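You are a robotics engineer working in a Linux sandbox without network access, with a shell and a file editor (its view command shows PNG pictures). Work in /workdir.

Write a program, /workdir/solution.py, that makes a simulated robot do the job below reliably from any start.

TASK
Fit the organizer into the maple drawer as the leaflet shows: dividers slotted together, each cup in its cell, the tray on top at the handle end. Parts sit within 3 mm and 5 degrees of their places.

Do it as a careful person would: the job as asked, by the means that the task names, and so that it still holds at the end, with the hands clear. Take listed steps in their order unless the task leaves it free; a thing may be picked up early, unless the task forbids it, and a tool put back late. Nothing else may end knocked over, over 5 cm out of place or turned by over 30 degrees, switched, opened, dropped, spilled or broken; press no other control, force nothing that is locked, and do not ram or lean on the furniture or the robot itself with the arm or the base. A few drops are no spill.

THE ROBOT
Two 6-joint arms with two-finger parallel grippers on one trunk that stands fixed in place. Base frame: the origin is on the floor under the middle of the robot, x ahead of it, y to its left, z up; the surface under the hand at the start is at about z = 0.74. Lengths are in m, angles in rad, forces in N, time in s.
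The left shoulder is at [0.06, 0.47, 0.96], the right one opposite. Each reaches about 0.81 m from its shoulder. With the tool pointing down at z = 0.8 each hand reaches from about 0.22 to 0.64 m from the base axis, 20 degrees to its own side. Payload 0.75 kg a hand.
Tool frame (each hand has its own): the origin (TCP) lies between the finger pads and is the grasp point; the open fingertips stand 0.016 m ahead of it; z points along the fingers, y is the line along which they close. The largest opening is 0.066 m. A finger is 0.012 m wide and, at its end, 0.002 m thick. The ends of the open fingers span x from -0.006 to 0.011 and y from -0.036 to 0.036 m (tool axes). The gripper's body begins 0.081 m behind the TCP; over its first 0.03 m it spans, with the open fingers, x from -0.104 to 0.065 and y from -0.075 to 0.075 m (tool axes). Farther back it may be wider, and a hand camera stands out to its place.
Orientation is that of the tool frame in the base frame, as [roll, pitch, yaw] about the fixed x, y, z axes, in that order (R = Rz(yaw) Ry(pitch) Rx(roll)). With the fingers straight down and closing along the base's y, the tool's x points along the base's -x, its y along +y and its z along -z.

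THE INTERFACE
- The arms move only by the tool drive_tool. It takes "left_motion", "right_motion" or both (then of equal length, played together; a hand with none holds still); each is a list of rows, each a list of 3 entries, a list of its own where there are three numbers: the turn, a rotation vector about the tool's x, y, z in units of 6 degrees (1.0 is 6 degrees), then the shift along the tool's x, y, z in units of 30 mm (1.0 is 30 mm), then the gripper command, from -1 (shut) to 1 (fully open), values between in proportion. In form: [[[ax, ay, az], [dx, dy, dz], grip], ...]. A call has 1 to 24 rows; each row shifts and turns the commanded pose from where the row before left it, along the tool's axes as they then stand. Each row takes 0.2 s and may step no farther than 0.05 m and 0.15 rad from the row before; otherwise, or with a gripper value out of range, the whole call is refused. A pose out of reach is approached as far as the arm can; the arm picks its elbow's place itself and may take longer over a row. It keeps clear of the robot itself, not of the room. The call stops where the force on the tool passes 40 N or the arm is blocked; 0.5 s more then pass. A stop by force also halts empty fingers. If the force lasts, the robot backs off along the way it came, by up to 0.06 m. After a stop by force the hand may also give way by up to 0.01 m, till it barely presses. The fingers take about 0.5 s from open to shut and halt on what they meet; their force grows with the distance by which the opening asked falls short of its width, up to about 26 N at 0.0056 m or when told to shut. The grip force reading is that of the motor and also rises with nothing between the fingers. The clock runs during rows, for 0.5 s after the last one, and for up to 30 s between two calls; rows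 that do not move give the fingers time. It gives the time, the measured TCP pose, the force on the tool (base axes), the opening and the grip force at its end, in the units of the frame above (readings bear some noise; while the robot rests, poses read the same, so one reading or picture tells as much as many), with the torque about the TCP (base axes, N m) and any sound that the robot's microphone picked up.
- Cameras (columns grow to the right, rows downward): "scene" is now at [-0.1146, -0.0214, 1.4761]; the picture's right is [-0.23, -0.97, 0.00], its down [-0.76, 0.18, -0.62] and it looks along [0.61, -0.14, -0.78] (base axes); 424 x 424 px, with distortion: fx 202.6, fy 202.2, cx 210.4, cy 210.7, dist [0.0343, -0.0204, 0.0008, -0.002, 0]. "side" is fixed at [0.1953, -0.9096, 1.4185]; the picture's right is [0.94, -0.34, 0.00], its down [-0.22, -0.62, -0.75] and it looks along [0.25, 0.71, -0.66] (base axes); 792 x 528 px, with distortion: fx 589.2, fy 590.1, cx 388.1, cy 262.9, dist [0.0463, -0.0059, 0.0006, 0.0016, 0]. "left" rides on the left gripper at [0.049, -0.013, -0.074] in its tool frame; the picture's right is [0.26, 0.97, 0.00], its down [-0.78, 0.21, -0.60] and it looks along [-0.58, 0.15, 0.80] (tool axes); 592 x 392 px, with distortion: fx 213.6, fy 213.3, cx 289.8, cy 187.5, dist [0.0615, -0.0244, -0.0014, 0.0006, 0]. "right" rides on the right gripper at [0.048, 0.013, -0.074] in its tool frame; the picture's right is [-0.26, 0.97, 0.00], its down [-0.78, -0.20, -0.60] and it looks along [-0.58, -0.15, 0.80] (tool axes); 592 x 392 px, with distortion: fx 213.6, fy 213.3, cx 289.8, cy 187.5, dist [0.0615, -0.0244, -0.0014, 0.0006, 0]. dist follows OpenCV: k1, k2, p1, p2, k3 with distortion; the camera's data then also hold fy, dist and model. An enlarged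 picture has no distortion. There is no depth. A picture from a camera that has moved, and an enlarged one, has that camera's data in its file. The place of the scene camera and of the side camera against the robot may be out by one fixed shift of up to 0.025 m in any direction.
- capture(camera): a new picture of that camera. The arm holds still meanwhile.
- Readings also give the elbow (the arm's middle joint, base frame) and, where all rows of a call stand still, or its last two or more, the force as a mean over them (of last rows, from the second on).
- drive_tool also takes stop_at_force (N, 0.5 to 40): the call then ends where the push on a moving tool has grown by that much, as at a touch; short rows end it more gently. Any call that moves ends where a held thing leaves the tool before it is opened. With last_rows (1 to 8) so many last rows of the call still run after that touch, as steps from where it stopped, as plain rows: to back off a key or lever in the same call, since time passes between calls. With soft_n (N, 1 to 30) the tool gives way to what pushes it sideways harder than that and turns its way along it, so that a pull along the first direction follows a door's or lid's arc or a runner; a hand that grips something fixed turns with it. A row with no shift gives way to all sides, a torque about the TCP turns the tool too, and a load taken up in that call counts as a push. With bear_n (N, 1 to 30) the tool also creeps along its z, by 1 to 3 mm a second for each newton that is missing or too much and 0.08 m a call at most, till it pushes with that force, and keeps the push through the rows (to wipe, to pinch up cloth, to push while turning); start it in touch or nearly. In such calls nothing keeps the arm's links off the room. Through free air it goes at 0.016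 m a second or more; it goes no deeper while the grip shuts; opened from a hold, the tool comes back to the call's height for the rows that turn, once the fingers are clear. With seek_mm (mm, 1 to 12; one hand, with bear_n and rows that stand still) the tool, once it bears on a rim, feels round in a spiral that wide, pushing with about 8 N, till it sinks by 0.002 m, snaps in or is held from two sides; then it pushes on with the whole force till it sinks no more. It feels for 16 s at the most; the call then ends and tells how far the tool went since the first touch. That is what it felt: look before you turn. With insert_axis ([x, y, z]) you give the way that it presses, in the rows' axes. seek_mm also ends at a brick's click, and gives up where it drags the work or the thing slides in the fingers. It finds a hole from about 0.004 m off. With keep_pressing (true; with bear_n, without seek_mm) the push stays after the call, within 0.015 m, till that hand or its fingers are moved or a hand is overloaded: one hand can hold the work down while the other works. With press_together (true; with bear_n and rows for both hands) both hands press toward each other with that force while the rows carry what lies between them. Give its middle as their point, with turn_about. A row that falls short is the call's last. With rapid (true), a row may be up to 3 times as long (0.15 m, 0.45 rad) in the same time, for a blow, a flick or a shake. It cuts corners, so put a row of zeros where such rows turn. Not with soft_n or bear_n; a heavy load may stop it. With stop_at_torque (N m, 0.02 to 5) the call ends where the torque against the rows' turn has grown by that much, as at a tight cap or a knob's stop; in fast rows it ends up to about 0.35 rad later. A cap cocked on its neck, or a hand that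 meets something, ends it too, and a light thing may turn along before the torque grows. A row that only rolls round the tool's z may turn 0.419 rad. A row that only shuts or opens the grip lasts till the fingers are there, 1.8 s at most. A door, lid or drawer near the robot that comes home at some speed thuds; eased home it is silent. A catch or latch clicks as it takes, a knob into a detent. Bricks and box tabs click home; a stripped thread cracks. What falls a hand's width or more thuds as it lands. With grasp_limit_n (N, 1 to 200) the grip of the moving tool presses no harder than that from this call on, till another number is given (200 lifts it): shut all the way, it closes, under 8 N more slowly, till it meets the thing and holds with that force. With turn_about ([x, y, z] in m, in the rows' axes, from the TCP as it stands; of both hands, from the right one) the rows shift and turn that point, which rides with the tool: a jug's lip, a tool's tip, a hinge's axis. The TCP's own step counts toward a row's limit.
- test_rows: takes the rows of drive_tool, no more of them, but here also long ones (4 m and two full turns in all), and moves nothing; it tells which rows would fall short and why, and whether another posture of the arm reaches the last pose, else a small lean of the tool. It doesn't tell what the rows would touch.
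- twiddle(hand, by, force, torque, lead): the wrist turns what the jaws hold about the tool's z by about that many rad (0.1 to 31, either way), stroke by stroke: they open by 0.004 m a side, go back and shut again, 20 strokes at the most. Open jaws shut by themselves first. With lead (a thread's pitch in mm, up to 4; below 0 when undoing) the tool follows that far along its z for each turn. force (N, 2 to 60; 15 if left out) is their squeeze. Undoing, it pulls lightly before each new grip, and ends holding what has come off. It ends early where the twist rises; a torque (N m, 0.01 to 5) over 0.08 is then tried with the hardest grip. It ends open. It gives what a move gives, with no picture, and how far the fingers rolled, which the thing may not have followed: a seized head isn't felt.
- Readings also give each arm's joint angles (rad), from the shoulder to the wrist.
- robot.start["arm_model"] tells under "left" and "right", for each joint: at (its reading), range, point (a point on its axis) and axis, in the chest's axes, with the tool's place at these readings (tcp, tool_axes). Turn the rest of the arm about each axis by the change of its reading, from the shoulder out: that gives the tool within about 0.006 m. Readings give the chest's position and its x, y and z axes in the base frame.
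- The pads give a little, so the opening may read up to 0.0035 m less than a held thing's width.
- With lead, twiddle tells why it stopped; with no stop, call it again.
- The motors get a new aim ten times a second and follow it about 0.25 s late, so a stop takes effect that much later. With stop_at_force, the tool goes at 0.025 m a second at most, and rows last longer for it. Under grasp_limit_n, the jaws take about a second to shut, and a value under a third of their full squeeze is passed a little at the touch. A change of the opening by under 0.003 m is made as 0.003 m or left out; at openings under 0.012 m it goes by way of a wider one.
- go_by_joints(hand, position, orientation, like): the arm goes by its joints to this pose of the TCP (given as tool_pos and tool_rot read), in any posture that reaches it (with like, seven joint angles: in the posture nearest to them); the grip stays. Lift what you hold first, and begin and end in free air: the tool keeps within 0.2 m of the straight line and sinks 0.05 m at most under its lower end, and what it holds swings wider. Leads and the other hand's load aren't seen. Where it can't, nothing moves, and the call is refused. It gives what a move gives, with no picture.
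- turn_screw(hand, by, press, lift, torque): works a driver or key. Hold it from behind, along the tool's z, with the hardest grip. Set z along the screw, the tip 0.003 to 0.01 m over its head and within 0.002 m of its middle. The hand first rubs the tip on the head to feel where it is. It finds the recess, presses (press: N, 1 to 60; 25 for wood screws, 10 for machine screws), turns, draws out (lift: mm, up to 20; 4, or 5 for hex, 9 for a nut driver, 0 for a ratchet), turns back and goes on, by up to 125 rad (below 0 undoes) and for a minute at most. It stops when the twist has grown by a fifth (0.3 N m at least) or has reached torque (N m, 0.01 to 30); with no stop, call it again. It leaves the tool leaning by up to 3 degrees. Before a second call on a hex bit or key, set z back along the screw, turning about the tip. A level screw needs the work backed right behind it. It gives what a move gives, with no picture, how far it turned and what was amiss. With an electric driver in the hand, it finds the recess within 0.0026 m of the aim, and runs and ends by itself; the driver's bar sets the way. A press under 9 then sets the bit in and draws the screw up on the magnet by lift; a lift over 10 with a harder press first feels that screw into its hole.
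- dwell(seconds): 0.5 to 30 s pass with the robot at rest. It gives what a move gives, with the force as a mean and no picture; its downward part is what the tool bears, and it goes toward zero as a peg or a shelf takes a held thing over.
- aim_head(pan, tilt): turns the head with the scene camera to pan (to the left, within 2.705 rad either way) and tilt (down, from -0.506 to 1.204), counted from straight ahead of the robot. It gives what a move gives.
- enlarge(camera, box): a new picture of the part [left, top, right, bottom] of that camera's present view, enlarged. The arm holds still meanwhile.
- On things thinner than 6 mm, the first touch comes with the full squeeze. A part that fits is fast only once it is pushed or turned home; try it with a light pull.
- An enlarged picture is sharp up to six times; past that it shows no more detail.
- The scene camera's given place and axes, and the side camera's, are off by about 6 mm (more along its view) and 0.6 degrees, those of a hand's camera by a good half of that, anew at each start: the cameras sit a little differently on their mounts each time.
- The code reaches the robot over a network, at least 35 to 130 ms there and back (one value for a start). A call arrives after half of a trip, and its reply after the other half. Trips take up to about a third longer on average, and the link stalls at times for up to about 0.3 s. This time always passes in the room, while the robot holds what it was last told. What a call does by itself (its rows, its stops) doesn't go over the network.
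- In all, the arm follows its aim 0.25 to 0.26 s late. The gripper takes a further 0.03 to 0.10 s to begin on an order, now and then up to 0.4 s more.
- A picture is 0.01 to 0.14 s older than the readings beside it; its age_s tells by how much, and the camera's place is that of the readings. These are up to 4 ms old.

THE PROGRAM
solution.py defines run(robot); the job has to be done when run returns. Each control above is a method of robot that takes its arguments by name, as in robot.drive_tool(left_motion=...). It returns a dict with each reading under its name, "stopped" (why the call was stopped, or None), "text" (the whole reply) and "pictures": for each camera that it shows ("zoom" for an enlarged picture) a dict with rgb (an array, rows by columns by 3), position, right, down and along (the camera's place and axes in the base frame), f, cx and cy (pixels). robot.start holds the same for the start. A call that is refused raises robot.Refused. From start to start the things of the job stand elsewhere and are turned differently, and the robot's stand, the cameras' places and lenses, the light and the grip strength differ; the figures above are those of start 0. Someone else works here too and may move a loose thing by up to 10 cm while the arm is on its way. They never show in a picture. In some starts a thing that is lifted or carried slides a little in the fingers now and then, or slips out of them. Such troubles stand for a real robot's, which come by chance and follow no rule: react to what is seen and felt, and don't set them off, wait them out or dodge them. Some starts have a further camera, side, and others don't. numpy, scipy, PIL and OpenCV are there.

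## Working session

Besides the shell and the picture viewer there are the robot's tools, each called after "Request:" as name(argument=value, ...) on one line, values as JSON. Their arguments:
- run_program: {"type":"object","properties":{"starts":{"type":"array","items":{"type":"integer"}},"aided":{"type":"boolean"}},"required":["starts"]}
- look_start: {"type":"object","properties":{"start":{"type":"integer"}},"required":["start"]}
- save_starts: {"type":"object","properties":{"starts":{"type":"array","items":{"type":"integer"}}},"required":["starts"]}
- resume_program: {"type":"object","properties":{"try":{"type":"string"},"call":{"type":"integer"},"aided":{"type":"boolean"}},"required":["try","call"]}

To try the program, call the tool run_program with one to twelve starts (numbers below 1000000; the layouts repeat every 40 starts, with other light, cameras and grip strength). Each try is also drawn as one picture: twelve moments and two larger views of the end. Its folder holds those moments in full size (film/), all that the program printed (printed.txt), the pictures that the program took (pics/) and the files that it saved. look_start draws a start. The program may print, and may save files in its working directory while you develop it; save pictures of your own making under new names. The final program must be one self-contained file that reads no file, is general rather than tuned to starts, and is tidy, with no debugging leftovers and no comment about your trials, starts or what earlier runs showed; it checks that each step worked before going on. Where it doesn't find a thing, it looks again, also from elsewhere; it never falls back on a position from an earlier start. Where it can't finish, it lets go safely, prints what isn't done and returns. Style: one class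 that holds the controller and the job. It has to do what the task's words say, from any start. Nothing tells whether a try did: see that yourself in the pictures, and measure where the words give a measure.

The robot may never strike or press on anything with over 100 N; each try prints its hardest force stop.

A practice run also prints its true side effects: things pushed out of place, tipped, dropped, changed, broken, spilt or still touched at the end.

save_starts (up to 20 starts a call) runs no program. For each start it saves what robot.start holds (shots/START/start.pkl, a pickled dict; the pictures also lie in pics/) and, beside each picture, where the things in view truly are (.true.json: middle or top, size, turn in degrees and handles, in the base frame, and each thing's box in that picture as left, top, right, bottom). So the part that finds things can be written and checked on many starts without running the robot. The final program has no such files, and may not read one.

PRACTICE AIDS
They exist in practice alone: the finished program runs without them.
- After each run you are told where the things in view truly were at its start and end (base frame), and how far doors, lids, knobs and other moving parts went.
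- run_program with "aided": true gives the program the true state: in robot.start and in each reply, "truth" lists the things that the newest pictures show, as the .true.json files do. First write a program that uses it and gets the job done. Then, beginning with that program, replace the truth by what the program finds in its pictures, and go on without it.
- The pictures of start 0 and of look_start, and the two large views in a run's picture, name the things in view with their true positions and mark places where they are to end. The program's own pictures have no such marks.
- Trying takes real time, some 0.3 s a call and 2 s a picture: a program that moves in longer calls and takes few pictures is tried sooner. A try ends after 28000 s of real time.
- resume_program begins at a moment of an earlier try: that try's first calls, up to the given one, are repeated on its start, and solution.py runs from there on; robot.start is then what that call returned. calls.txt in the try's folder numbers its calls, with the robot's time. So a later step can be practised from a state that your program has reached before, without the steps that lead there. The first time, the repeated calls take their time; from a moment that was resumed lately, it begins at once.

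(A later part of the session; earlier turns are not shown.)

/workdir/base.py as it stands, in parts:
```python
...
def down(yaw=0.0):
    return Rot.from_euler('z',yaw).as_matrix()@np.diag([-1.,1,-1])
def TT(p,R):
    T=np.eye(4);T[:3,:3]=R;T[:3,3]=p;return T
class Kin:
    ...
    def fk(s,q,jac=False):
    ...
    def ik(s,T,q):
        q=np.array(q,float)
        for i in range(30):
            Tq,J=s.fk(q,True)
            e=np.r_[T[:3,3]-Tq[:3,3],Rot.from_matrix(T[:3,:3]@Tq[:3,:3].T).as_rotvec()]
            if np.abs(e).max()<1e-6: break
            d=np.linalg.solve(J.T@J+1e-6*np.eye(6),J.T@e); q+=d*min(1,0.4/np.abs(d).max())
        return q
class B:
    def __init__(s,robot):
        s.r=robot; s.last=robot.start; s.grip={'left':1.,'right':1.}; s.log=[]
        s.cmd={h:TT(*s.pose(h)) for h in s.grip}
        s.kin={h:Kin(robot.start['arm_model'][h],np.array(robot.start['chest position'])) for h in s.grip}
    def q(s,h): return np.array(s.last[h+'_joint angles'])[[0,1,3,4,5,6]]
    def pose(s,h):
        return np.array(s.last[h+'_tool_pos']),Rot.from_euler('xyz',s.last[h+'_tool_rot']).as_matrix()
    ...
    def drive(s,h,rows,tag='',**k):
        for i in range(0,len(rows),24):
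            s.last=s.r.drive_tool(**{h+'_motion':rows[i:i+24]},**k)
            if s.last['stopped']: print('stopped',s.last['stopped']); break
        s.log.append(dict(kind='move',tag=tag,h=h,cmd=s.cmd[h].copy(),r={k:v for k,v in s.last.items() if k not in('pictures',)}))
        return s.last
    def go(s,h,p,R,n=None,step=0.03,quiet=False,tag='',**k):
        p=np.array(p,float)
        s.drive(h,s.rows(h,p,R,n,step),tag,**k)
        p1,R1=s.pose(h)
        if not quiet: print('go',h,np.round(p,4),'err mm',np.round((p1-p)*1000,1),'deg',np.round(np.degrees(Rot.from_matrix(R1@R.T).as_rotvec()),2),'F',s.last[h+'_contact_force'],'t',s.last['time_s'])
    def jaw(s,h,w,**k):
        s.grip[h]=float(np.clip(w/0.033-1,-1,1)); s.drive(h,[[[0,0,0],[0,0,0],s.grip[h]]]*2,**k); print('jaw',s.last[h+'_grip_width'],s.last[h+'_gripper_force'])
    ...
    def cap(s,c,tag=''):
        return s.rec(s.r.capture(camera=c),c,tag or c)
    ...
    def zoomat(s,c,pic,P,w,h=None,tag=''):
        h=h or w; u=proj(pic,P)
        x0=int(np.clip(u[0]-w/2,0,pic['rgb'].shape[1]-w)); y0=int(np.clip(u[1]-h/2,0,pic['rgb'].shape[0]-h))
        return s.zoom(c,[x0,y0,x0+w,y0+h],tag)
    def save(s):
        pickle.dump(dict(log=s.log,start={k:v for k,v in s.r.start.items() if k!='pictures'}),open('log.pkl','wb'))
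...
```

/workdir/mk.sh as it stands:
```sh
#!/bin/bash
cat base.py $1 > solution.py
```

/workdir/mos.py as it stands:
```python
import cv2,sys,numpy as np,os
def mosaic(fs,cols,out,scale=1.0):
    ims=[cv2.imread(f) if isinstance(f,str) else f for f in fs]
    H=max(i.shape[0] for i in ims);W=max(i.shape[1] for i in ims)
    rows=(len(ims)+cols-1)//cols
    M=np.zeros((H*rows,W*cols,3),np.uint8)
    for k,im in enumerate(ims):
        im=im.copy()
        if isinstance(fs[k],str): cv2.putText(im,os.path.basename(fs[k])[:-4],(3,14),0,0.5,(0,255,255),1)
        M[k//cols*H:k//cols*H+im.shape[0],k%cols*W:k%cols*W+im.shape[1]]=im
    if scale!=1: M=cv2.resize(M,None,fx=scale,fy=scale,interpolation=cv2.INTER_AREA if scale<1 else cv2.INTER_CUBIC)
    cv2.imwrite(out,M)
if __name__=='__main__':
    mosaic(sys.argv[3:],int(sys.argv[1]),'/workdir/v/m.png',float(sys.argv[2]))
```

```bash
mkdir -p /workdir/dev; cd /workdir; cat > dev/vis.py <<'E'
import cv2, numpy as np
from types import SimpleNamespace as NS
from scipy.spatial.transform import Rotation
MM=1e-3
TABLE_Z=0.74
TABLE,MAPLE,WALNUT,WHITE,BLUE,STEEL=range(6)
# log brightness, yellowness, blueness of [side, top] faces
LOOKS=np.array([[[0,-.02,-.75],[0,-.02,-.75]],[[.1,.2,-1.0],[.55,.13,-.65]],[[-1.1,0,-1.0],[-.15,-.04,-.65]],
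 [[.35,0,-.1],[.7,0,-.05]],[[-.6,.1,.9],[-.1,.08,.75]],[[-.2,0,-.4],[.4,0,-.2]]])
def rot(v): return Rotation.from_rotvec(v).as_matrix()
def rotvec(R): return Rotation.from_matrix(R).as_rotvec()
def frame(p=(0,0,0),R=None):
    T=np.eye(4); T[:3,3]=p
    if R is not None: T[:3,:3]=R
    return T
def flat(x,y,z,yaw): return frame((x,y,z),rot([0,0,yaw]))
def inv(T): return frame(-T[:3,:3].T@T[:3,3],T[:3,:3].T)
def apply(T,P): return np.asarray(P)@T[:3,:3].T+T[:3,3]
def nudge(T,d): return frame(T[:3,3]+d[:3],rot(d[3:])@T[:3,:3])
def offset(A,B): return np.r_[B[:3,3]-A[:3,3],rotvec(B[:3,:3]@A[:3,:3].T)]
def solid(boxes,trim=0.0,posts=True):
    B=np.array([b[:6] for b in boxes],float).reshape(-1,3,2)*MM
    lo,hi=B[:,:,0],B[:,:,1]; mat=np.array([b[6] for b in boxes])
    pts,dirs,ids=[],[],[]; n=0
    def inside(P): return ((P[:,None]>lo)&(P[:,None]<hi)).all(2).any(1)
    for l,h in zip(lo,hi):
        for a in range(3 if posts else 2):
            b,c=(a+1)%3,(a+2)%3
            s=np.arange(l[a]+1.5*MM,h[a]-1.4*MM,1*MM)
            for u in (l[b],h[b]):
                for v in (l[c],h[c]):
                    P=np.zeros((len(s),3)); P[:,a],P[:,b],P[:,c]=s,u,v
                    full=sum(inside(P+2e-4*(i*np.eye(3)[b]+j*np.eye(3)[c])).astype(int) for i in(-1,1) for j in(-1,1))
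                    ok=(full%2==1)
                    if trim: ok&=np.abs(P[:,a])<hi[:,a].max()-trim*MM
                    pts.append(P[ok]); dirs.append(np.tile(np.eye(3)[a],(ok.sum(),1))); ids.append(np.full(ok.sum(),n)); n+=1
    return NS(lo=lo,hi=hi,mat=mat,pts=np.vstack(pts),dirs=np.vstack(dirs),ids=np.concatenate(ids))
def spans(half,slots,w=3.5):
    e=[-half]+[s+k for s in slots for k in(-w,w)]+[half]
    return list(zip(e[::2],e[1::2]))
def drawer(zf=6,zl=46,zw=70,zh=50,w=3.5):
    b=[(-154,154,-104,104,0,zf,MAPLE),(-180,-162,-125,125,0,100,WHITE)]
    for s in(-1,1):
        b+=[(-162,162,*sorted((104*s,112*s)),0,zw,MAPLE),(*sorted((154*s,162*s)),-104,104,0,zw,MAPLE)]
        b+=[(*x,*sorted((100*s,104*s)),zf,zl,MAPLE) for x in spans(154,(20,85),w)]
        b+=[(*sorted((150*s,154*s)),*y,zf,zl,MAPLE) for y in spans(100,(-35,35),w)]
    return solid(b)
def longdiv(w=3.5): return solid([(-153.5,153.5,-3,3,0,20,WALNUT)]+[(*x,-3,3,20,40,WALNUT) for x in spans(153.5,(20,85),w)])
def crossdiv(w=3.5): return solid([(-103.5,103.5,-3,3,20,40,WALNUT)]+[(*x,-3,3,0,20,WALNUT) for x in spans(103.5,(-35,35),w)])
def tub(a,b,h,t,m,f=3,**k):
    return solid([(-a+t,a-t,-b+t,b-t,0,f,m),(-a,a,-b,-b+t,0,h,m),(-a,a,b-t,b,0,h,m),(-a,-a+t,-b+t,b-t,0,h,m),(a-t,a,-b+t,b-t,0,h,m)],**k)
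def rack(x=75,w=6,g=3.5):
    return solid([(-150,150,-85,85,0,6,MAPLE)]+[(s*x-w,s*x+w,*y,6,20,MAPLE) for s in(-1,1) for y in spans(80,(-63,-21,21,63),g)])
def view(pic):
    rgb=np.ascontiguousarray(pic['rgb']); f=pic['f']
    if 'dist' in pic:
        K=np.array([[f,0,pic['cx']],[0,pic['fy'],pic['cy']],[0,0,1]]); N=K.copy(); N[1,1]=f
        m=cv2.initUndistortRectifyMap(K,np.array(pic['dist'],float),None,N,rgb.shape[1::-1],cv2.CV_32FC1)
        rgb=cv2.remap(rgb,*m,cv2.INTER_CUBIC,borderMode=cv2.BORDER_REPLICATE)
        free=(m[0]>1)&(m[0]<rgb.shape[1]-2)&(m[1]>1)&(m[1]<rgb.shape[0]-2)
    else: free=np.ones(rgb.shape[:2],bool)
    im=cv2.GaussianBlur(rgb.astype(np.float32),(0,0),0.8)
    r,g,b=np.log(im+8).transpose(2,0,1)
    R=Rotation.from_matrix(np.array([pic['right'],pic['down'],pic['along']],float).T).as_matrix()
    return NS(rgb=rgb,f=f,c=np.array([pic['cx'],pic['cy']]),T=frame(pic['position'],R),free=free,
      gx=cv2.Sobel(im,-1,1,0,ksize=3)/8,gy=cv2.Sobel(im,-1,0,1,ksize=3)/8,look=np.dstack([(r+g+b)/3,g-(r+b)/2,b-r]))
def project(v,C,P):
    Q=apply(inv(C),P); z=np.maximum(Q[...,2:],1e-3)
    return v.c+v.f*Q[...,:2]/z,Q[...,2]
def cast(origin,rays,bodies,shrink=0.0):
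    """depth, material, face (code), up"""
    n=len(rays); best=np.full(n,np.inf); mat=np.zeros(n,int); face=np.full(n,-1); up=np.ones(n,int)
    for k,(s,T) in enumerate(bodies):
        o=apply(inv(T),origin); d=rays@T[:3,:3]; d=np.where(np.abs(d)<1e-9,1e-9,d)
        t0=(s.lo+shrink-o)/d[:,None]; t1=(s.hi-shrink-o)/d[:,None]
        near=np.minimum(t0,t1); t=near.max(2); t[(t>np.maximum(t0,t1).min(2))|(t<0)]=np.inf
        j=t.argmin(1); i=np.arange(n); hit=t[i,j]<best; ax=near[i,j].argmax(1)
        best[hit]=t[i,j][hit]; mat[hit]=s.mat[j[hit]]; face[hit]=(k*3+ax)[hit]; up[hit]=np.abs(T[2,ax[hit]])>0.7
    return best,mat,face,up
def outline(v,C,targets,bodies,gap=8):
    out=[]
    H,W=v.free.shape
    for k,(s,T) in enumerate(targets):
        P=apply(T,s.pts); u,z=project(v,C,P); t=project(v,C,P+s.dirs@T[:3,:3].T*MM)[0]-u
        step=np.linalg.norm(t,axis=1)+1e-9
        ok=(z>0.03)&(u>4).all(1)&(u[:,0]<W-5)&(u[:,1]<H-5)
        ok[ok]=v.free[u[ok,1].astype(int),u[ok,0].astype(int)]
        run=np.cumsum(np.where(ok,step,0))//gap; ok&=np.r_[True,np.diff(run)>0]
        out.append((P[ok],u[ok],z[ok],t[ok]/step[ok,None],np.full(ok.sum(),k),s.ids[ok]+1000*k))
    P,u,z,t,body,edge=map(np.concatenate,zip(*out))
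    def rays(px): return np.c_[(px-v.c)/v.f,np.ones(len(px))]@C[:3,:3].T
    ok=cast(C[:3,3],rays(u),bodies,5e-5)[0]>z-1e-4
    P,u,z,t,body,edge=(a[ok] for a in(P,u,z,t,body,edge)); n=t[:,::-1]*[-1,1]
    d,mat,face,up=(a.reshape(4,-1) for a in cast(C[:3,3],rays(np.vstack([u+k*n for k in(-2,-.3,.3,2)])),bodies))
    ok=(face[0]==face[1])&(face[2]==face[3])&((face[1]!=face[2])|(mat[1]!=mat[2]))
    want=LOOKS[mat[3],up[3]]-LOOKS[mat[0],up[0]]
    ok&=np.abs(want).sum(1)>0.05
    ray=P-C[:3,3]; 
    g=(np.c_[n*v.f,-(n*(u-v.c)).sum(1)]/z[:,None])@C[:3,:3].T
    centre=np.array([T[:3,3] for _,T in targets])[body]
    J=np.c_[g,np.cross(P-centre,g)]
    return NS(**{k:a[ok] for k,a in dict(P=P,u=u,z=z,t=t,n=n,body=body,edge=edge,want=want,J=J,ka=mat[0]*2+up[0],kb=mat[3]*2+up[3]).items()})
def candidates(v,e,reach,keep=5):
    d=np.arange(-reach-3,reach+4,dtype=np.float32); a=np.array([-3,-1,1,3],np.float32)
    G=(e.u[:,None,None]+a[:,None,None]*e.t[:,None,None]+d[:,None]*e.n[:,None,None]).astype(np.float32).reshape(-1,len(d),2)
    def take(im): return cv2.remap(im,G,None,cv2.INTER_LINEAR,borderMode=cv2.BORDER_CONSTANT).reshape(len(e.u),len(a),len(d),-1).mean(1)
    gx,gy,look,free=take(v.gx),take(v.gy),take(v.look),take(v.free.astype(np.float32))[...,0]
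    across=np.linalg.norm(gx*e.n[:,None,:1]+gy*e.n[:,None,1:],axis=2); along=np.linalg.norm(gx*e.t[:,None,:1]+gy*e.t[:,None,1:],axis=2)
    l,m,r=across[:,2:-4],across[:,3:-3],across[:,4:-2]
    peak=(m>l)&(m>=r)&(free[:,1:-5]>.99)&(free[:,5:-1]>.99)
    pos=d[3:-3]+np.where(peak,0.5*(l-r)/np.minimum(l-2*m+r,-1e-6),0)
    seen=look[:,5:-1]-look[:,1:-5]
    A=seen/SPREAD; Wn=(e.want/SPREAD)[:,None]
    cos=(A*Wn).sum(2)/np.sqrt((A*A).sum(2)+.01)/np.sqrt((Wn*Wn).sum(2)+.25)
    w=peak*m**2/(m**2+3.5**2)*np.exp(-(along[:,3:-3]/(0.25*m+0.7))**2/2)/(1+np.exp(-6*(cos-0.1)))
    k=np.argsort(-w,1)[:,:keep]
    e.seen=np.take_along_axis(seen,k[...,None],1)
    return np.take_along_axis(pos,k,1),np.take_along_axis(w,k,1)
SPREAD=np.array([.45,.12,.45])
def match(v,e,S,x0,rng,starts):
    """x ~ N(x0,S) relative to the rendered pose"""
    nb=len(x0)//6; N=len(e.u)
    J=np.zeros((N,nb,6)); J[np.arange(N),e.body]=e.J; J=J.reshape(N,-1)
    ev,V=np.linalg.eigh(S); L=V*np.sqrt(np.maximum(ev,1e-14)); A=J@L; b=J@x0
    return J,L,A,b
def fit(v,C,targets,bodies,S,starts=48,rounds=3,rng=None):
    rng=rng or np.random.default_rng(0)
    ev,V=np.linalg.eigh(S); L=V*np.sqrt(np.maximum(ev,1e-14)); D=len(S)
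    y=np.zeros(D)
    for rnd in range(rounds):
        x=(L@y).reshape(-1,6)
        now=[(s,nudge(T,d)) for (s,T),d in zip(targets,x)]
        e=outline(v,C,now,now+bodies); N=len(e.u)
        if N<8: return None
        J=np.zeros((N,len(x),6)); J[np.arange(N),e.body]=e.J; J=J.reshape(N,-1); A=J@L
        spread=np.percentile(np.linalg.norm(A,axis=1),80)
        wide=min(spread,(40,6,1.5)[min(rnd,2)])
        pos,w=candidates(v,e,int(np.clip(3*wide+3,5,70)),keep=6 if rnd==0 else 3)
        _,idx,count=np.unique(e.edge,return_inverse=True,return_counts=True)
        share=1/np.sqrt(count[idx])
        K=starts if rnd<2 and wide>1.2 else 1
        Z=rng.normal(size=(K,D))*wide/spread; Z[0]=0
        sig=max(0.5*wide,1.0)
        for it in range(14):
            r=pos-(Z@A.T)[...,None]; p=w*np.exp(-0.5*(r/sig)**2); tot=p.sum(2)+0.1
            q=p.sum(2)/tot*share/sig**2; g=(p*r).sum(2)/tot*share/sig**2
            Hs=np.einsum('kn,ni,nj->kij',q,A,A,optimize=True)+np.eye(D)
            Z=Z+1.3*np.linalg.solve(Hs,(g@A-(y+Z))[...,None])[...,0]
            sig=max(sig*0.72,0.9)
        r=pos-(Z@A.T)[...,None]; p=w*np.exp(-0.5*(r/sig)**2)
        score=(np.log1p(p.max(2)/0.1)*share).sum(1)-0.5*((y+Z)**2).sum(1)
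        k=score.argmax(); y=y+Z[k]
    p,r=p[k],r[k]; j=p.argmax(1); i=np.arange(N); good=p[i,j]/(p[i,j]+0.1); res=r[i,j]
    n=np.bincount(idx,good)[idx]
    weight=good/(0.4**2+n/2*(0.25**2+(0.2*MM*v.f/e.z)**2))
    info=J.T@(J*weight[:,None]); Ay=L.T@info@L
    y=y+np.linalg.solve(Ay+np.eye(D),A.T@(weight*res)-y)
    return NS(x=L@y,y=y,info=info,e=e,good=good,res=res,score=score[k],seen=e.seen[i,j],frac=np.array([np.mean(good[e.body==b]>0.6) if (e.body==b).any() else 0 for b in range(len(x))]))
def draw(v,r,scale=2):
    im=cv2.resize(v.rgb[...,::-1],None,fx=scale,fy=scale,interpolation=cv2.INTER_CUBIC)
    if hasattr(v,'free'):
        m=cv2.resize(v.free.astype(np.uint8),None,fx=scale,fy=scale,interpolation=cv2.INTER_NEAREST)
        cs,_=cv2.findContours(m,cv2.RETR_LIST,cv2.CHAIN_APPROX_SIMPLE); cv2.drawContours(im,cs,-1,(255,128,0),1)
    if r is not None:
      for u,t,g in zip(r.e.u,r.e.t,r.good):
        a=(u+.5-2*t)*scale-.5;b=(u+.5+2*t)*scale-.5
        cv2.line(im,tuple((a*16).astype(int).tolist()),tuple((b*16).astype(int).tolist()),(0,255,0) if g>0.6 else (0,0,255),1,cv2.LINE_AA,4)
    return im
E
cat > dev/util.py <<'E'
import json,glob,cv2,numpy as np,sys
sys.path.insert(0,'/workdir')
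from mos import mosaic
np.set_printoptions(suppress=True,linewidth=200,precision=3)
def load(fn):
    p=json.load(open(fn[:-4]+'.json')); p['rgb']=cv2.imread(fn)[...,::-1].copy(); return p
def truth(s):
    T={}
    for f in glob.glob(f'/workdir/shots/{s%40}/pics/*.true.json'):
        for t in json.load(open(f))['things']: T[(t['name'],tuple(t['centre']))]=t
    o={}
    for k in sorted(T): o.setdefault(k[0],[]).append(T[k])
    return o
E
cat > dev/t1.py <<'E'
from vis import *; from util import *; import time
def dpose(s):
    d=truth(s)['maple drawer case'][0]; return flat(*d['centre'][:2],.74,np.radians(d['yaw']))@frame([.0275,0,0])
def camprior(C,T,sp,sr):
    G=np.eye(6); r=T[:3,3]-C[:3,3]; G[:3,3:]=-np.cross(np.eye(3),r)
    return G@np.diag([sp**2]*3+[sr**2]*3)@G.T
if __name__=='__main__':
  ims=[]
  for s,fn in [(10,'006_start10/pics/005_zoom.png'),(11,'006_start11/pics/009_zoom.png'),(0,'005_start0/pics/002_zoom.png'),(0,'005_start0/pics/015_right.png')]:
    v=view(load('/workdir/runs/'+fn)); T=dpose(s)
    t=time.time(); r=fit(v,v.T,[(drawer(),T)],[],camprior(v.T,T,.012,.012 if 'zoom' in fn else .04)+np.diag([0,0,0,0,0,.01**2]),rounds=4); print(time.time()-t,r.x*1000,r.frac,r.score)
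    ims.append(draw(v,r,1.3 if v.rgb.shape[1]>700 else 1.6))
  mosaic(ims,2,'/workdir/v/m.png')
E
cd dev; python3 t1.py
```

```text
0.33005833625793457 [-8.705 -6.71  -7.693  2.073 -3.951  4.839] [0.915] 200.41017994062958
0.39205098152160645 [ 23.008  14.94  -15.173 -14.368   2.424  -0.895] [0.937] 217.87240144833973
0.2689094543457031 [16.22   6.199  7.803 -5.343 -4.993 -2.462] [0.919] 226.64876418334924
0.2960958480834961 [ -5.449   6.996   3.875  66.007  46.182 -46.957] [0.599] 170.2294845022866
```

View /workdir/v/m.png

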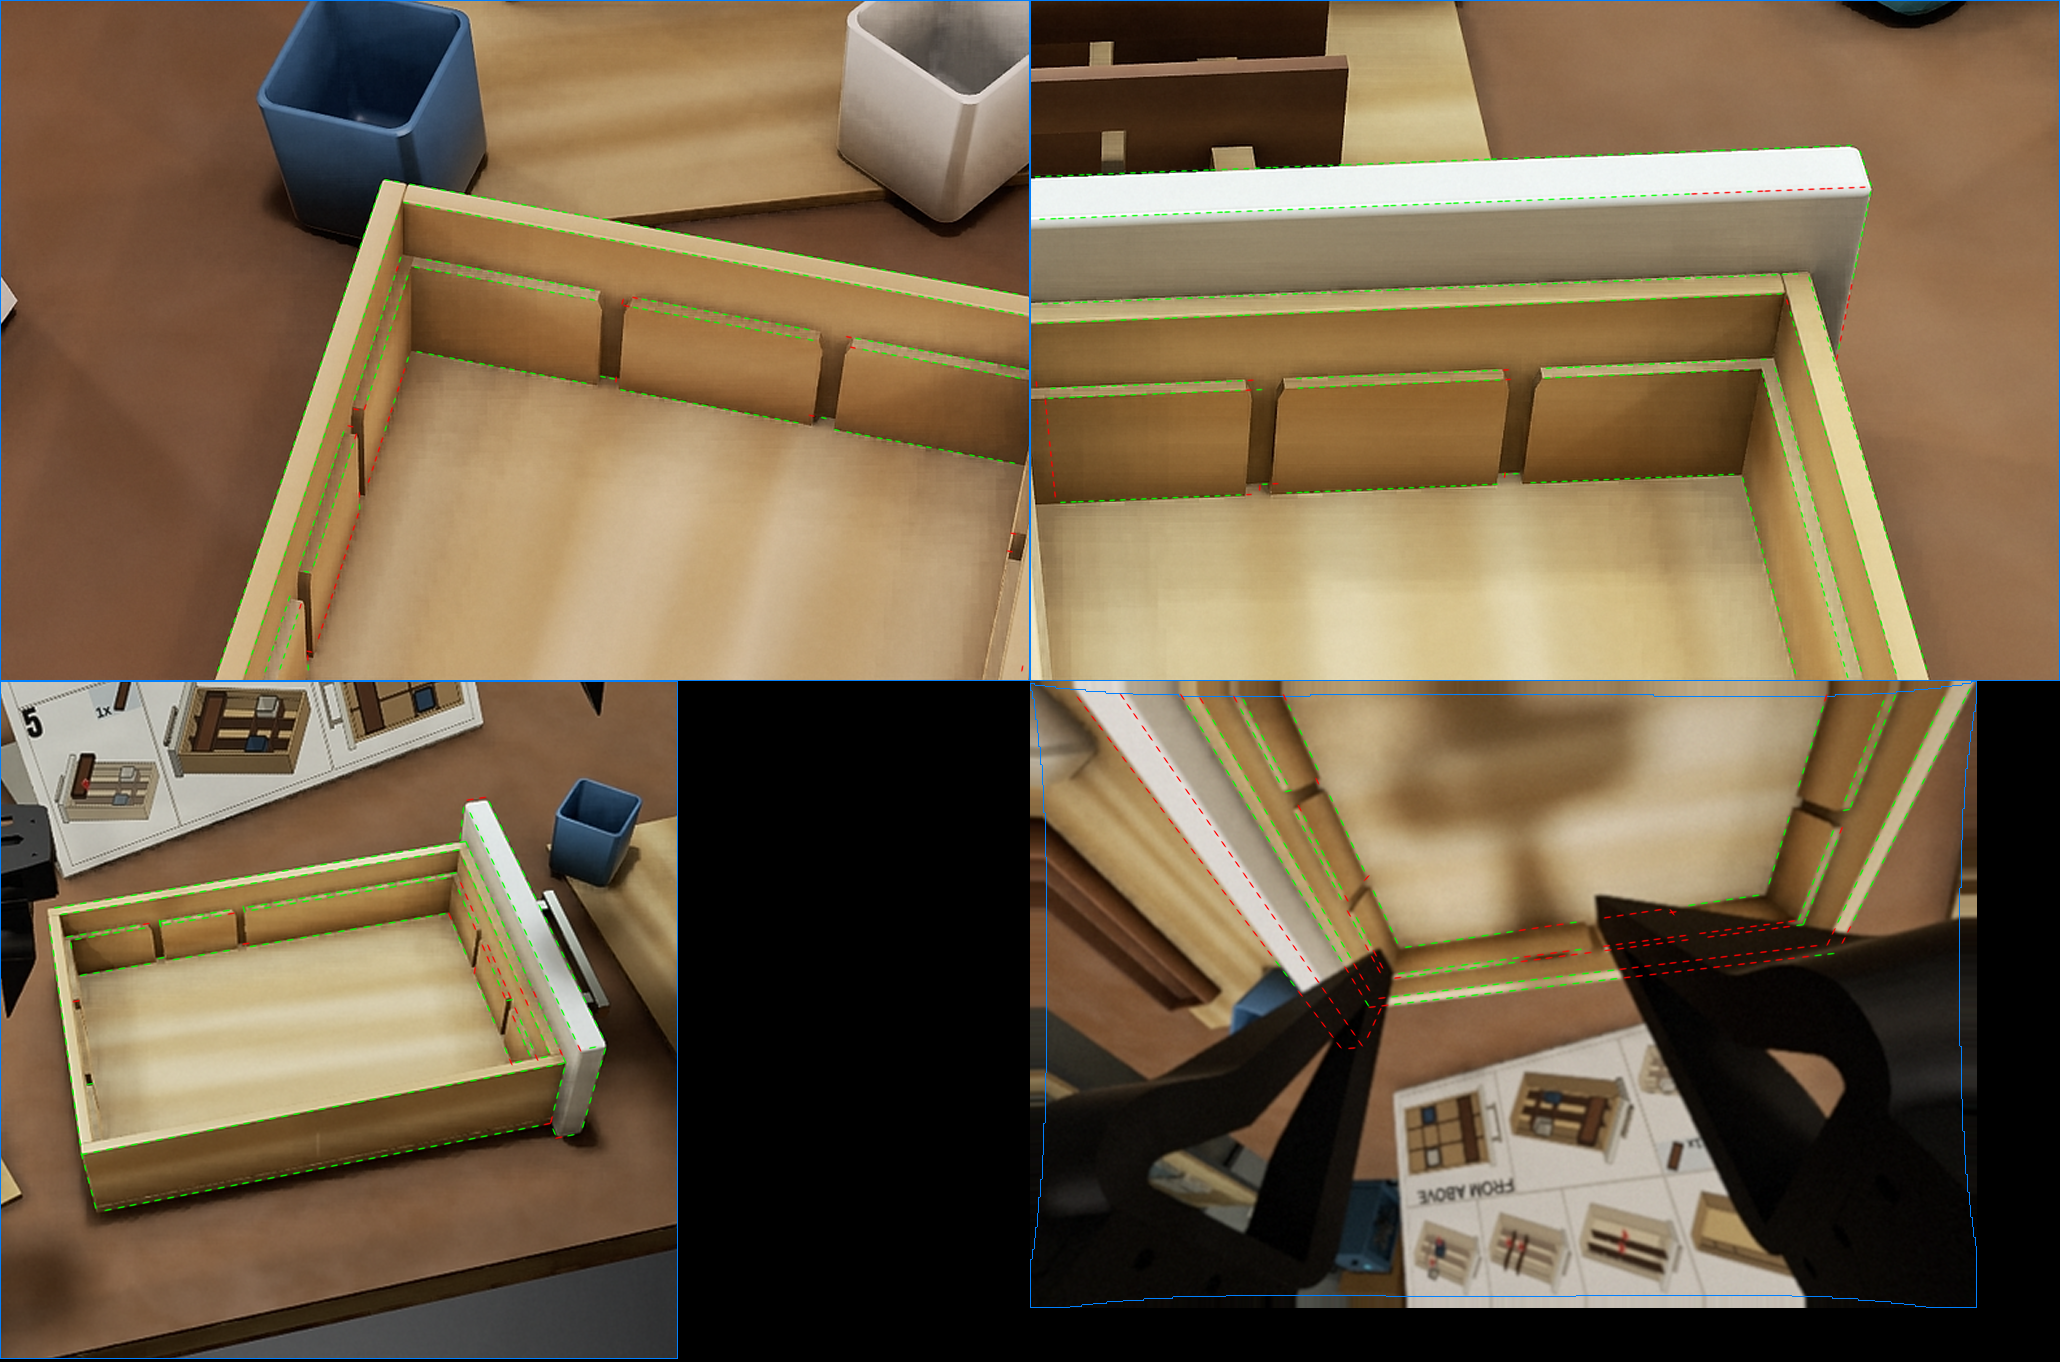

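```bash
cd /workdir/dev; python3 - <<'E'
import re
s=open('vis.py').read()
s=s.replace("""    ok=(face[0]==face[1])&(face[2]==face[3])&((face[1]!=face[2])|(mat[1]!=mat[2]))
    want=LOOKS[mat[3],up[3]]-LOOKS[mat[0],up[0]]
    ok&=np.abs(want).sum(1)>0.05
""","""    jump=np.diff(np.minimum(d,9),axis=0); jump=np.where(np.abs(jump[1])>np.abs(jump[[0,2]]).max(0)+2*MM,np.sign(jump[1]),0)
    want=LOOKS[mat[3],up[3]]-LOOKS[mat[0],up[0]]
    want[:,0]-=0.4*jump*(np.abs(want).sum(1)==0)
    ok=(face[0]==face[1])&(face[2]==face[3])&(mat[0]==mat[1])&(mat[2]==mat[3])&want.any(1)
""")
open('vis.py','w').write(s)
E
cat > t2.py <<'E'
from t1 import *
from scipy.optimize import least_squares
def resid(v,T,shape,r):
    e=outline(v,v.T,[(shape,T)],[(shape,T)]); pos,w=candidates(v,e,4,3)
    p=w*np.exp(-.5*(pos/1.5)**2); j=p.argmax(1); i=np.arange(len(j)); ok=p[i,j]>.15
    return e,pos[i,j],ok
rows={}
for s,run in [(10,'006_start10'),(11,'006_start11')]:
  for k in range(5,11):
    v=view(load(f'/workdir/runs/{run}/pics/{k:03d}_zoom.png')); T=dpose(s); D=drawer()
    r=fit(v,v.T,[(D,T)],[],camprior(v.T,T,.012,.012)+np.diag([0,0,0,0,0,.01**2]),rounds=4)
    T1=nudge(T,r.x); print(s,k,r.x*1000,r.frac, np.sqrt(np.average(r.res**2,weights=r.good)))
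    e,res,ok=resid(v,T1,D,r)
    Pb=apply(inv(T1),e.P); gb=e.J[:,:3]@T1[:3,:3]
    for i in np.where(ok)[0]:
        rows.setdefault((s,k),[]).append((Pb[i]*1000,gb[i]/1000,e.J[i]/1000,res[i]))
names=[('z',6),('z',46),('z',70),('z',100),('z',0),('x',150),('x',154),('x',180),('y',100),('y',104),('y',125),('slot',0)]
A=[];b=[]
for n,(key,rs) in enumerate(rows.items()):
    for P,g,J,res in rs:
        a=np.zeros(len(names)+6*len(rows)); a[len(names)+6*n:len(names)+6*n+6]=J
        for m,(ax,val) in enumerate(names):
            if ax=='slot':
                for c in (20,85):
                    if abs(abs(P[0]-c)-3.5)<.01 and abs(P[1])>99: a[m]=g[0]*np.sign(P[0]-c)
                if abs(abs(abs(P[1])-35)-3.5)<.01 and abs(P[0])>149: a[m]=g[1]*np.sign(P[1])*np.sign(abs(P[1])-35)
            else:
                i='xyz'.index(ax)
                if abs(abs(P[i])-val)<.01 and not(ax=='z' and val==70): a[m]=g[i]*(np.sign(P[i]) if i<2 else 1)
        A.append(a);b.append(res)
A=np.array(A);b=np.array(b)
x=np.linalg.solve(A.T@A+np.eye(A.shape[1])*.01,A.T@b); print(list(zip(names,np.round(x,2).tolist())),np.std(A@x-b),np.std(b))
E
python3 t2.py
cat > t3.py <<'E'
from t1 import *
v=view(load('/workdir/runs/005_start0/pics/015_right.png')); T=dpose(0)
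for seed in range(4):
    r=fit(v,v.T,[(drawer(),T)],[],camprior(v.T,T,.012,.05),rounds=4,rng=np.random.default_rng(seed)); print(r.x*1000,r.frac,r.score)
cv2.imwrite('/workdir/v/m.png',draw(v,r,3)[:750])
E
python3 t3.py
```

```text
10 5 [-10.767   2.808   0.929 -16.556   0.174   1.29 ] [0.929] 0.44507107200867096
10 6 [-10.52    1.787   0.183 -13.105  -1.715   1.761] [0.93] 0.38745046691796947
10 7 [-10.851   3.219   1.554 -15.457   0.409   1.587] [0.907] 0.5032250281063223
10 8 [-10.62    0.38    0.512   1.681  -4.297   3.724] [0.964] 0.19702348724360272
10 9 [-11.64    0.279   0.034 -21.801  16.594  -5.133] [0.902] 0.6198271500619413
10 10 [-11.069   2.187   3.615 -22.273   0.612   1.471] [0.95] 0.4256713279118606
11 5 [14.069 -7.847  4.649 -5.035 -2.234 -3.934] [0.919] 0.45385170894344307
11 6 [ 15.145  -3.95   -3.366 -12.762   1.765  -1.954] [0.906] 0.49004620436023455
11 7 [17.083 -1.768 -3.11  -4.683  5.075 -3.416] [0.982] 0.3701621051692551
11 8 [14.795 -3.982  3.342  1.171 -0.47  -0.913] [0.95] 0.661486025174981
11 9 [17.703  1.467 -3.26  -3.843  3.733  1.633] [0.758] 0.5099258510053809
11 10 [14.789 -4.947  2.021  4.006 -0.507 -1.395] [0.837] 0.4300901655501578
[(('z', 6), -0.39), (('z', 46), 0.08), (('z', 70), 0.0), (('z', 100), -0.18), (('z', 0), -1.42), (('x', 150), 0.06), (('x', 154), 0.1), (('x', 180), 0.31), (('y', 100), 0.19), (('y', 104), 0.36), (('y', 125), -0.18), (('slot', 0), 0.1)] 0.37595421771320653 0.5890175135166992
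[ -4.927   6.723   3.798  70.594  50.112 -46.378] [0.627] 177.60758914080165
[ -4.933   6.732   3.799  70.479  50.156 -46.354] [0.629] 178.38849632746675
[ -4.933   6.733   3.8    70.468  50.158 -46.362] [0.629] 178.38661964817084
[ -4.929   6.719   3.8    70.579  50.014 -46.397] [0.629] 177.99963350302636
```

View /workdir/v/m.png

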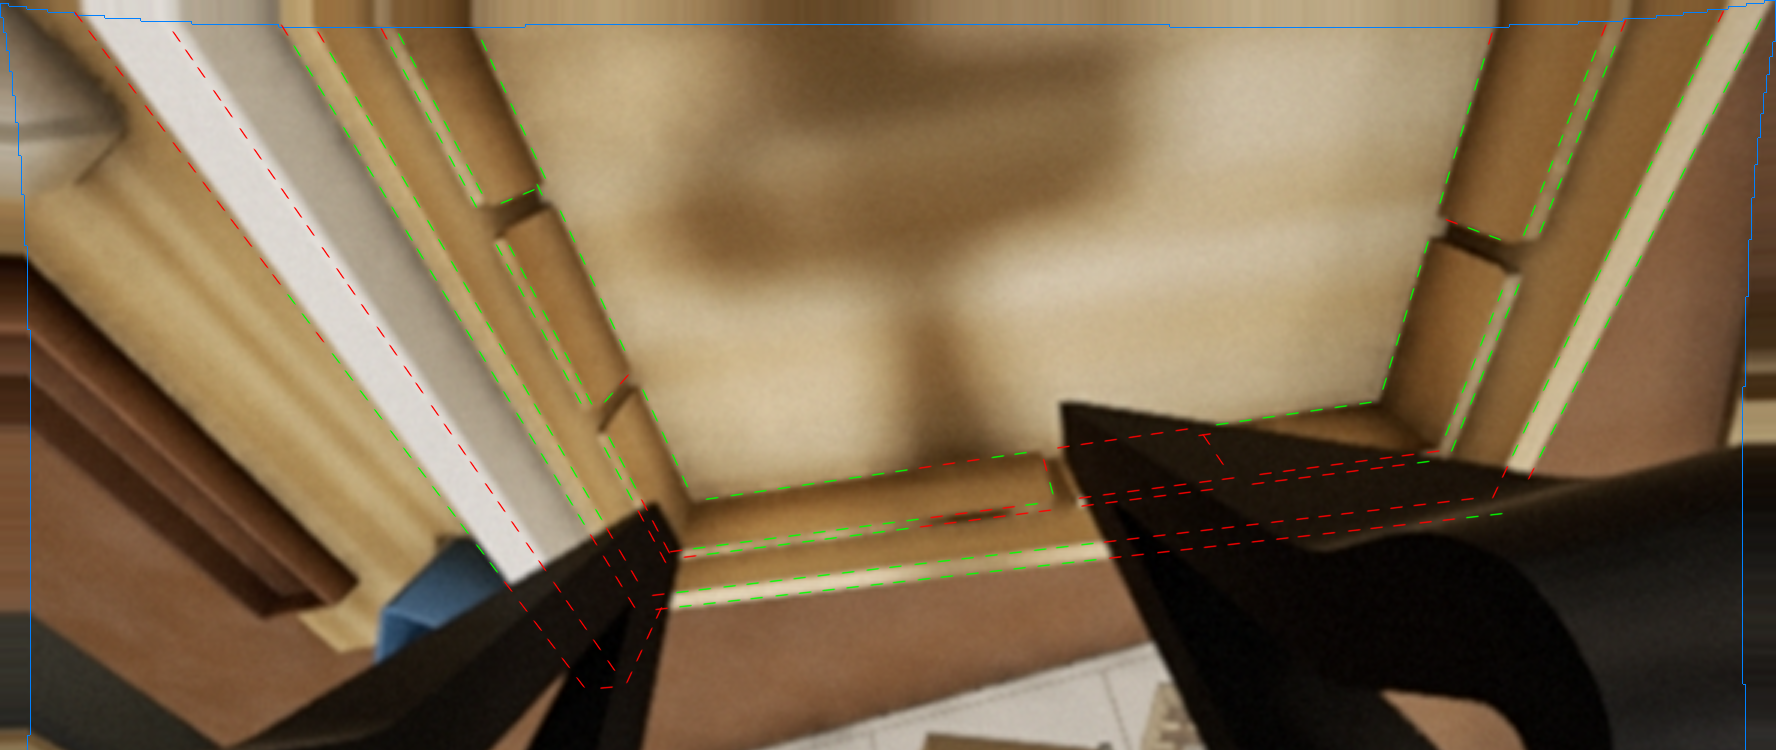

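```bash
cd /workdir; cat > e4.py <<'E'
def run(robot):
    b=B(robot)
    try: job(b,robot)
    finally: b.save()
def job(b,robot):
    T={}
    for t in robot.start['truth']: T.setdefault(t['name'],[]).append(t)
    sc=robot.start['pictures']['scene']; sd=robot.start['pictures']['side']
    d=T['maple drawer case'][0]; dy=np.radians(d['yaw']); Rd=Rot.from_euler('z',dy).as_matrix(); cd=np.array(d['centre'])+Rd@[0.0275,0,-0.05]
    b.go('left',[0.30,0.55,1.05],down(0))
    h='right'; k=b.kin[h]
    def gq(q,n=None,tag='',quiet=True):
        q0=k.ik(b.cmd[h],b.q(h)); n=n or int(max(1,np.ceil(np.abs(q-q0).max()/0.07)))
        rows=[]
        for i in range(1,n+1):
            Tq=k.fk(q0+(q-q0)*i/n); rows+=b.rows(h,Tq[:3,3],Tq[:3,:3],step=0.045)
        b.drive(h,rows,tag)
        if 'reach' in b.last['text']: print('REACH',[l for l in b.last['text'].split('\n') if 'reach' in l])
    if d['yaw']==90:
        p=np.array([0.42,-0.25,0.98]); r=p-sd['position']; r/=np.linalg.norm(r)
        z=np.array([0,0,-1.]); z-=r*(z@r); z/=np.linalg.norm(z)
        for R in (np.c_[np.cross(r,z),r,z],np.c_[-r,np.cross(z,-r),z]):
            gq(k.ik(TT(p,R),b.q(h))); print(b.pose(h),R)
            b.zoomat('side',sd,p-0.08*z,230,160)
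        b.jaw(h,0.006); b.zoomat('side',sd,p-0.05*z,150,100); b.jaw(h,0.066)
    rng=np.random.default_rng(1); n=0
    gq(k.ik(TT([0.42,-0.2,1.0],down(0)),b.q(h)))
    while n<26:
        yaw=rng.uniform(-2.2,3.6); tilt=rng.uniform(-0.3,0.5)
        R=down(yaw)@Rot.from_euler('y',tilt).as_matrix()
        p=cd+Rd@[rng.uniform(-.1,.1),rng.uniform(-.06,.06),rng.uniform(.17,.24)]
        cam=p+R@[.049,0,-.074]; al=R@[-.3,0,.95]; hit=cam+al*(0.78-cam[2])/al[2]
        if np.abs(Rd.T@(hit-cd))[:2].max()>0.09: continue
        q1=np.arctan2(p[1]+.47,p[0]-.06); q=k.ik(TT(p,R),[q1,.5,1.2,0,1.4,q1-yaw])
        if np.abs(k.fk(q)-TT(p,R)).max()>1e-4 or q[2]<0.5 or abs(q[5])>2.9 or abs(q[3])>1.2 or q[4]>2.1 or q[4]<0.5: continue
        gq(q,tag='pose'); b.cap(h,'pose'); n+=1
    q0=k.ik(TT(cd+[-.06,-.04,.17],down(0.8)),[.7,.5,1.2,0,1.4,0]); gq(q0)
    seq=np.r_[np.arange(1,7),np.arange(5,-7,-1),np.arange(-5,3)]
    for i,a in enumerate(seq):
        gq(q0+a*0.005,tag='jt')
        print(a*5,np.round((k.ik(TT(*b.pose(h)),q0)-q0)*1000,1),np.round((b.q(h)-q0)*1000),b.last[h+'_contact_force'],b.last[h+'_torque'])
        b.cap(h,'jt')
E
./mk.sh e4.py
```

```text
(no output)
```

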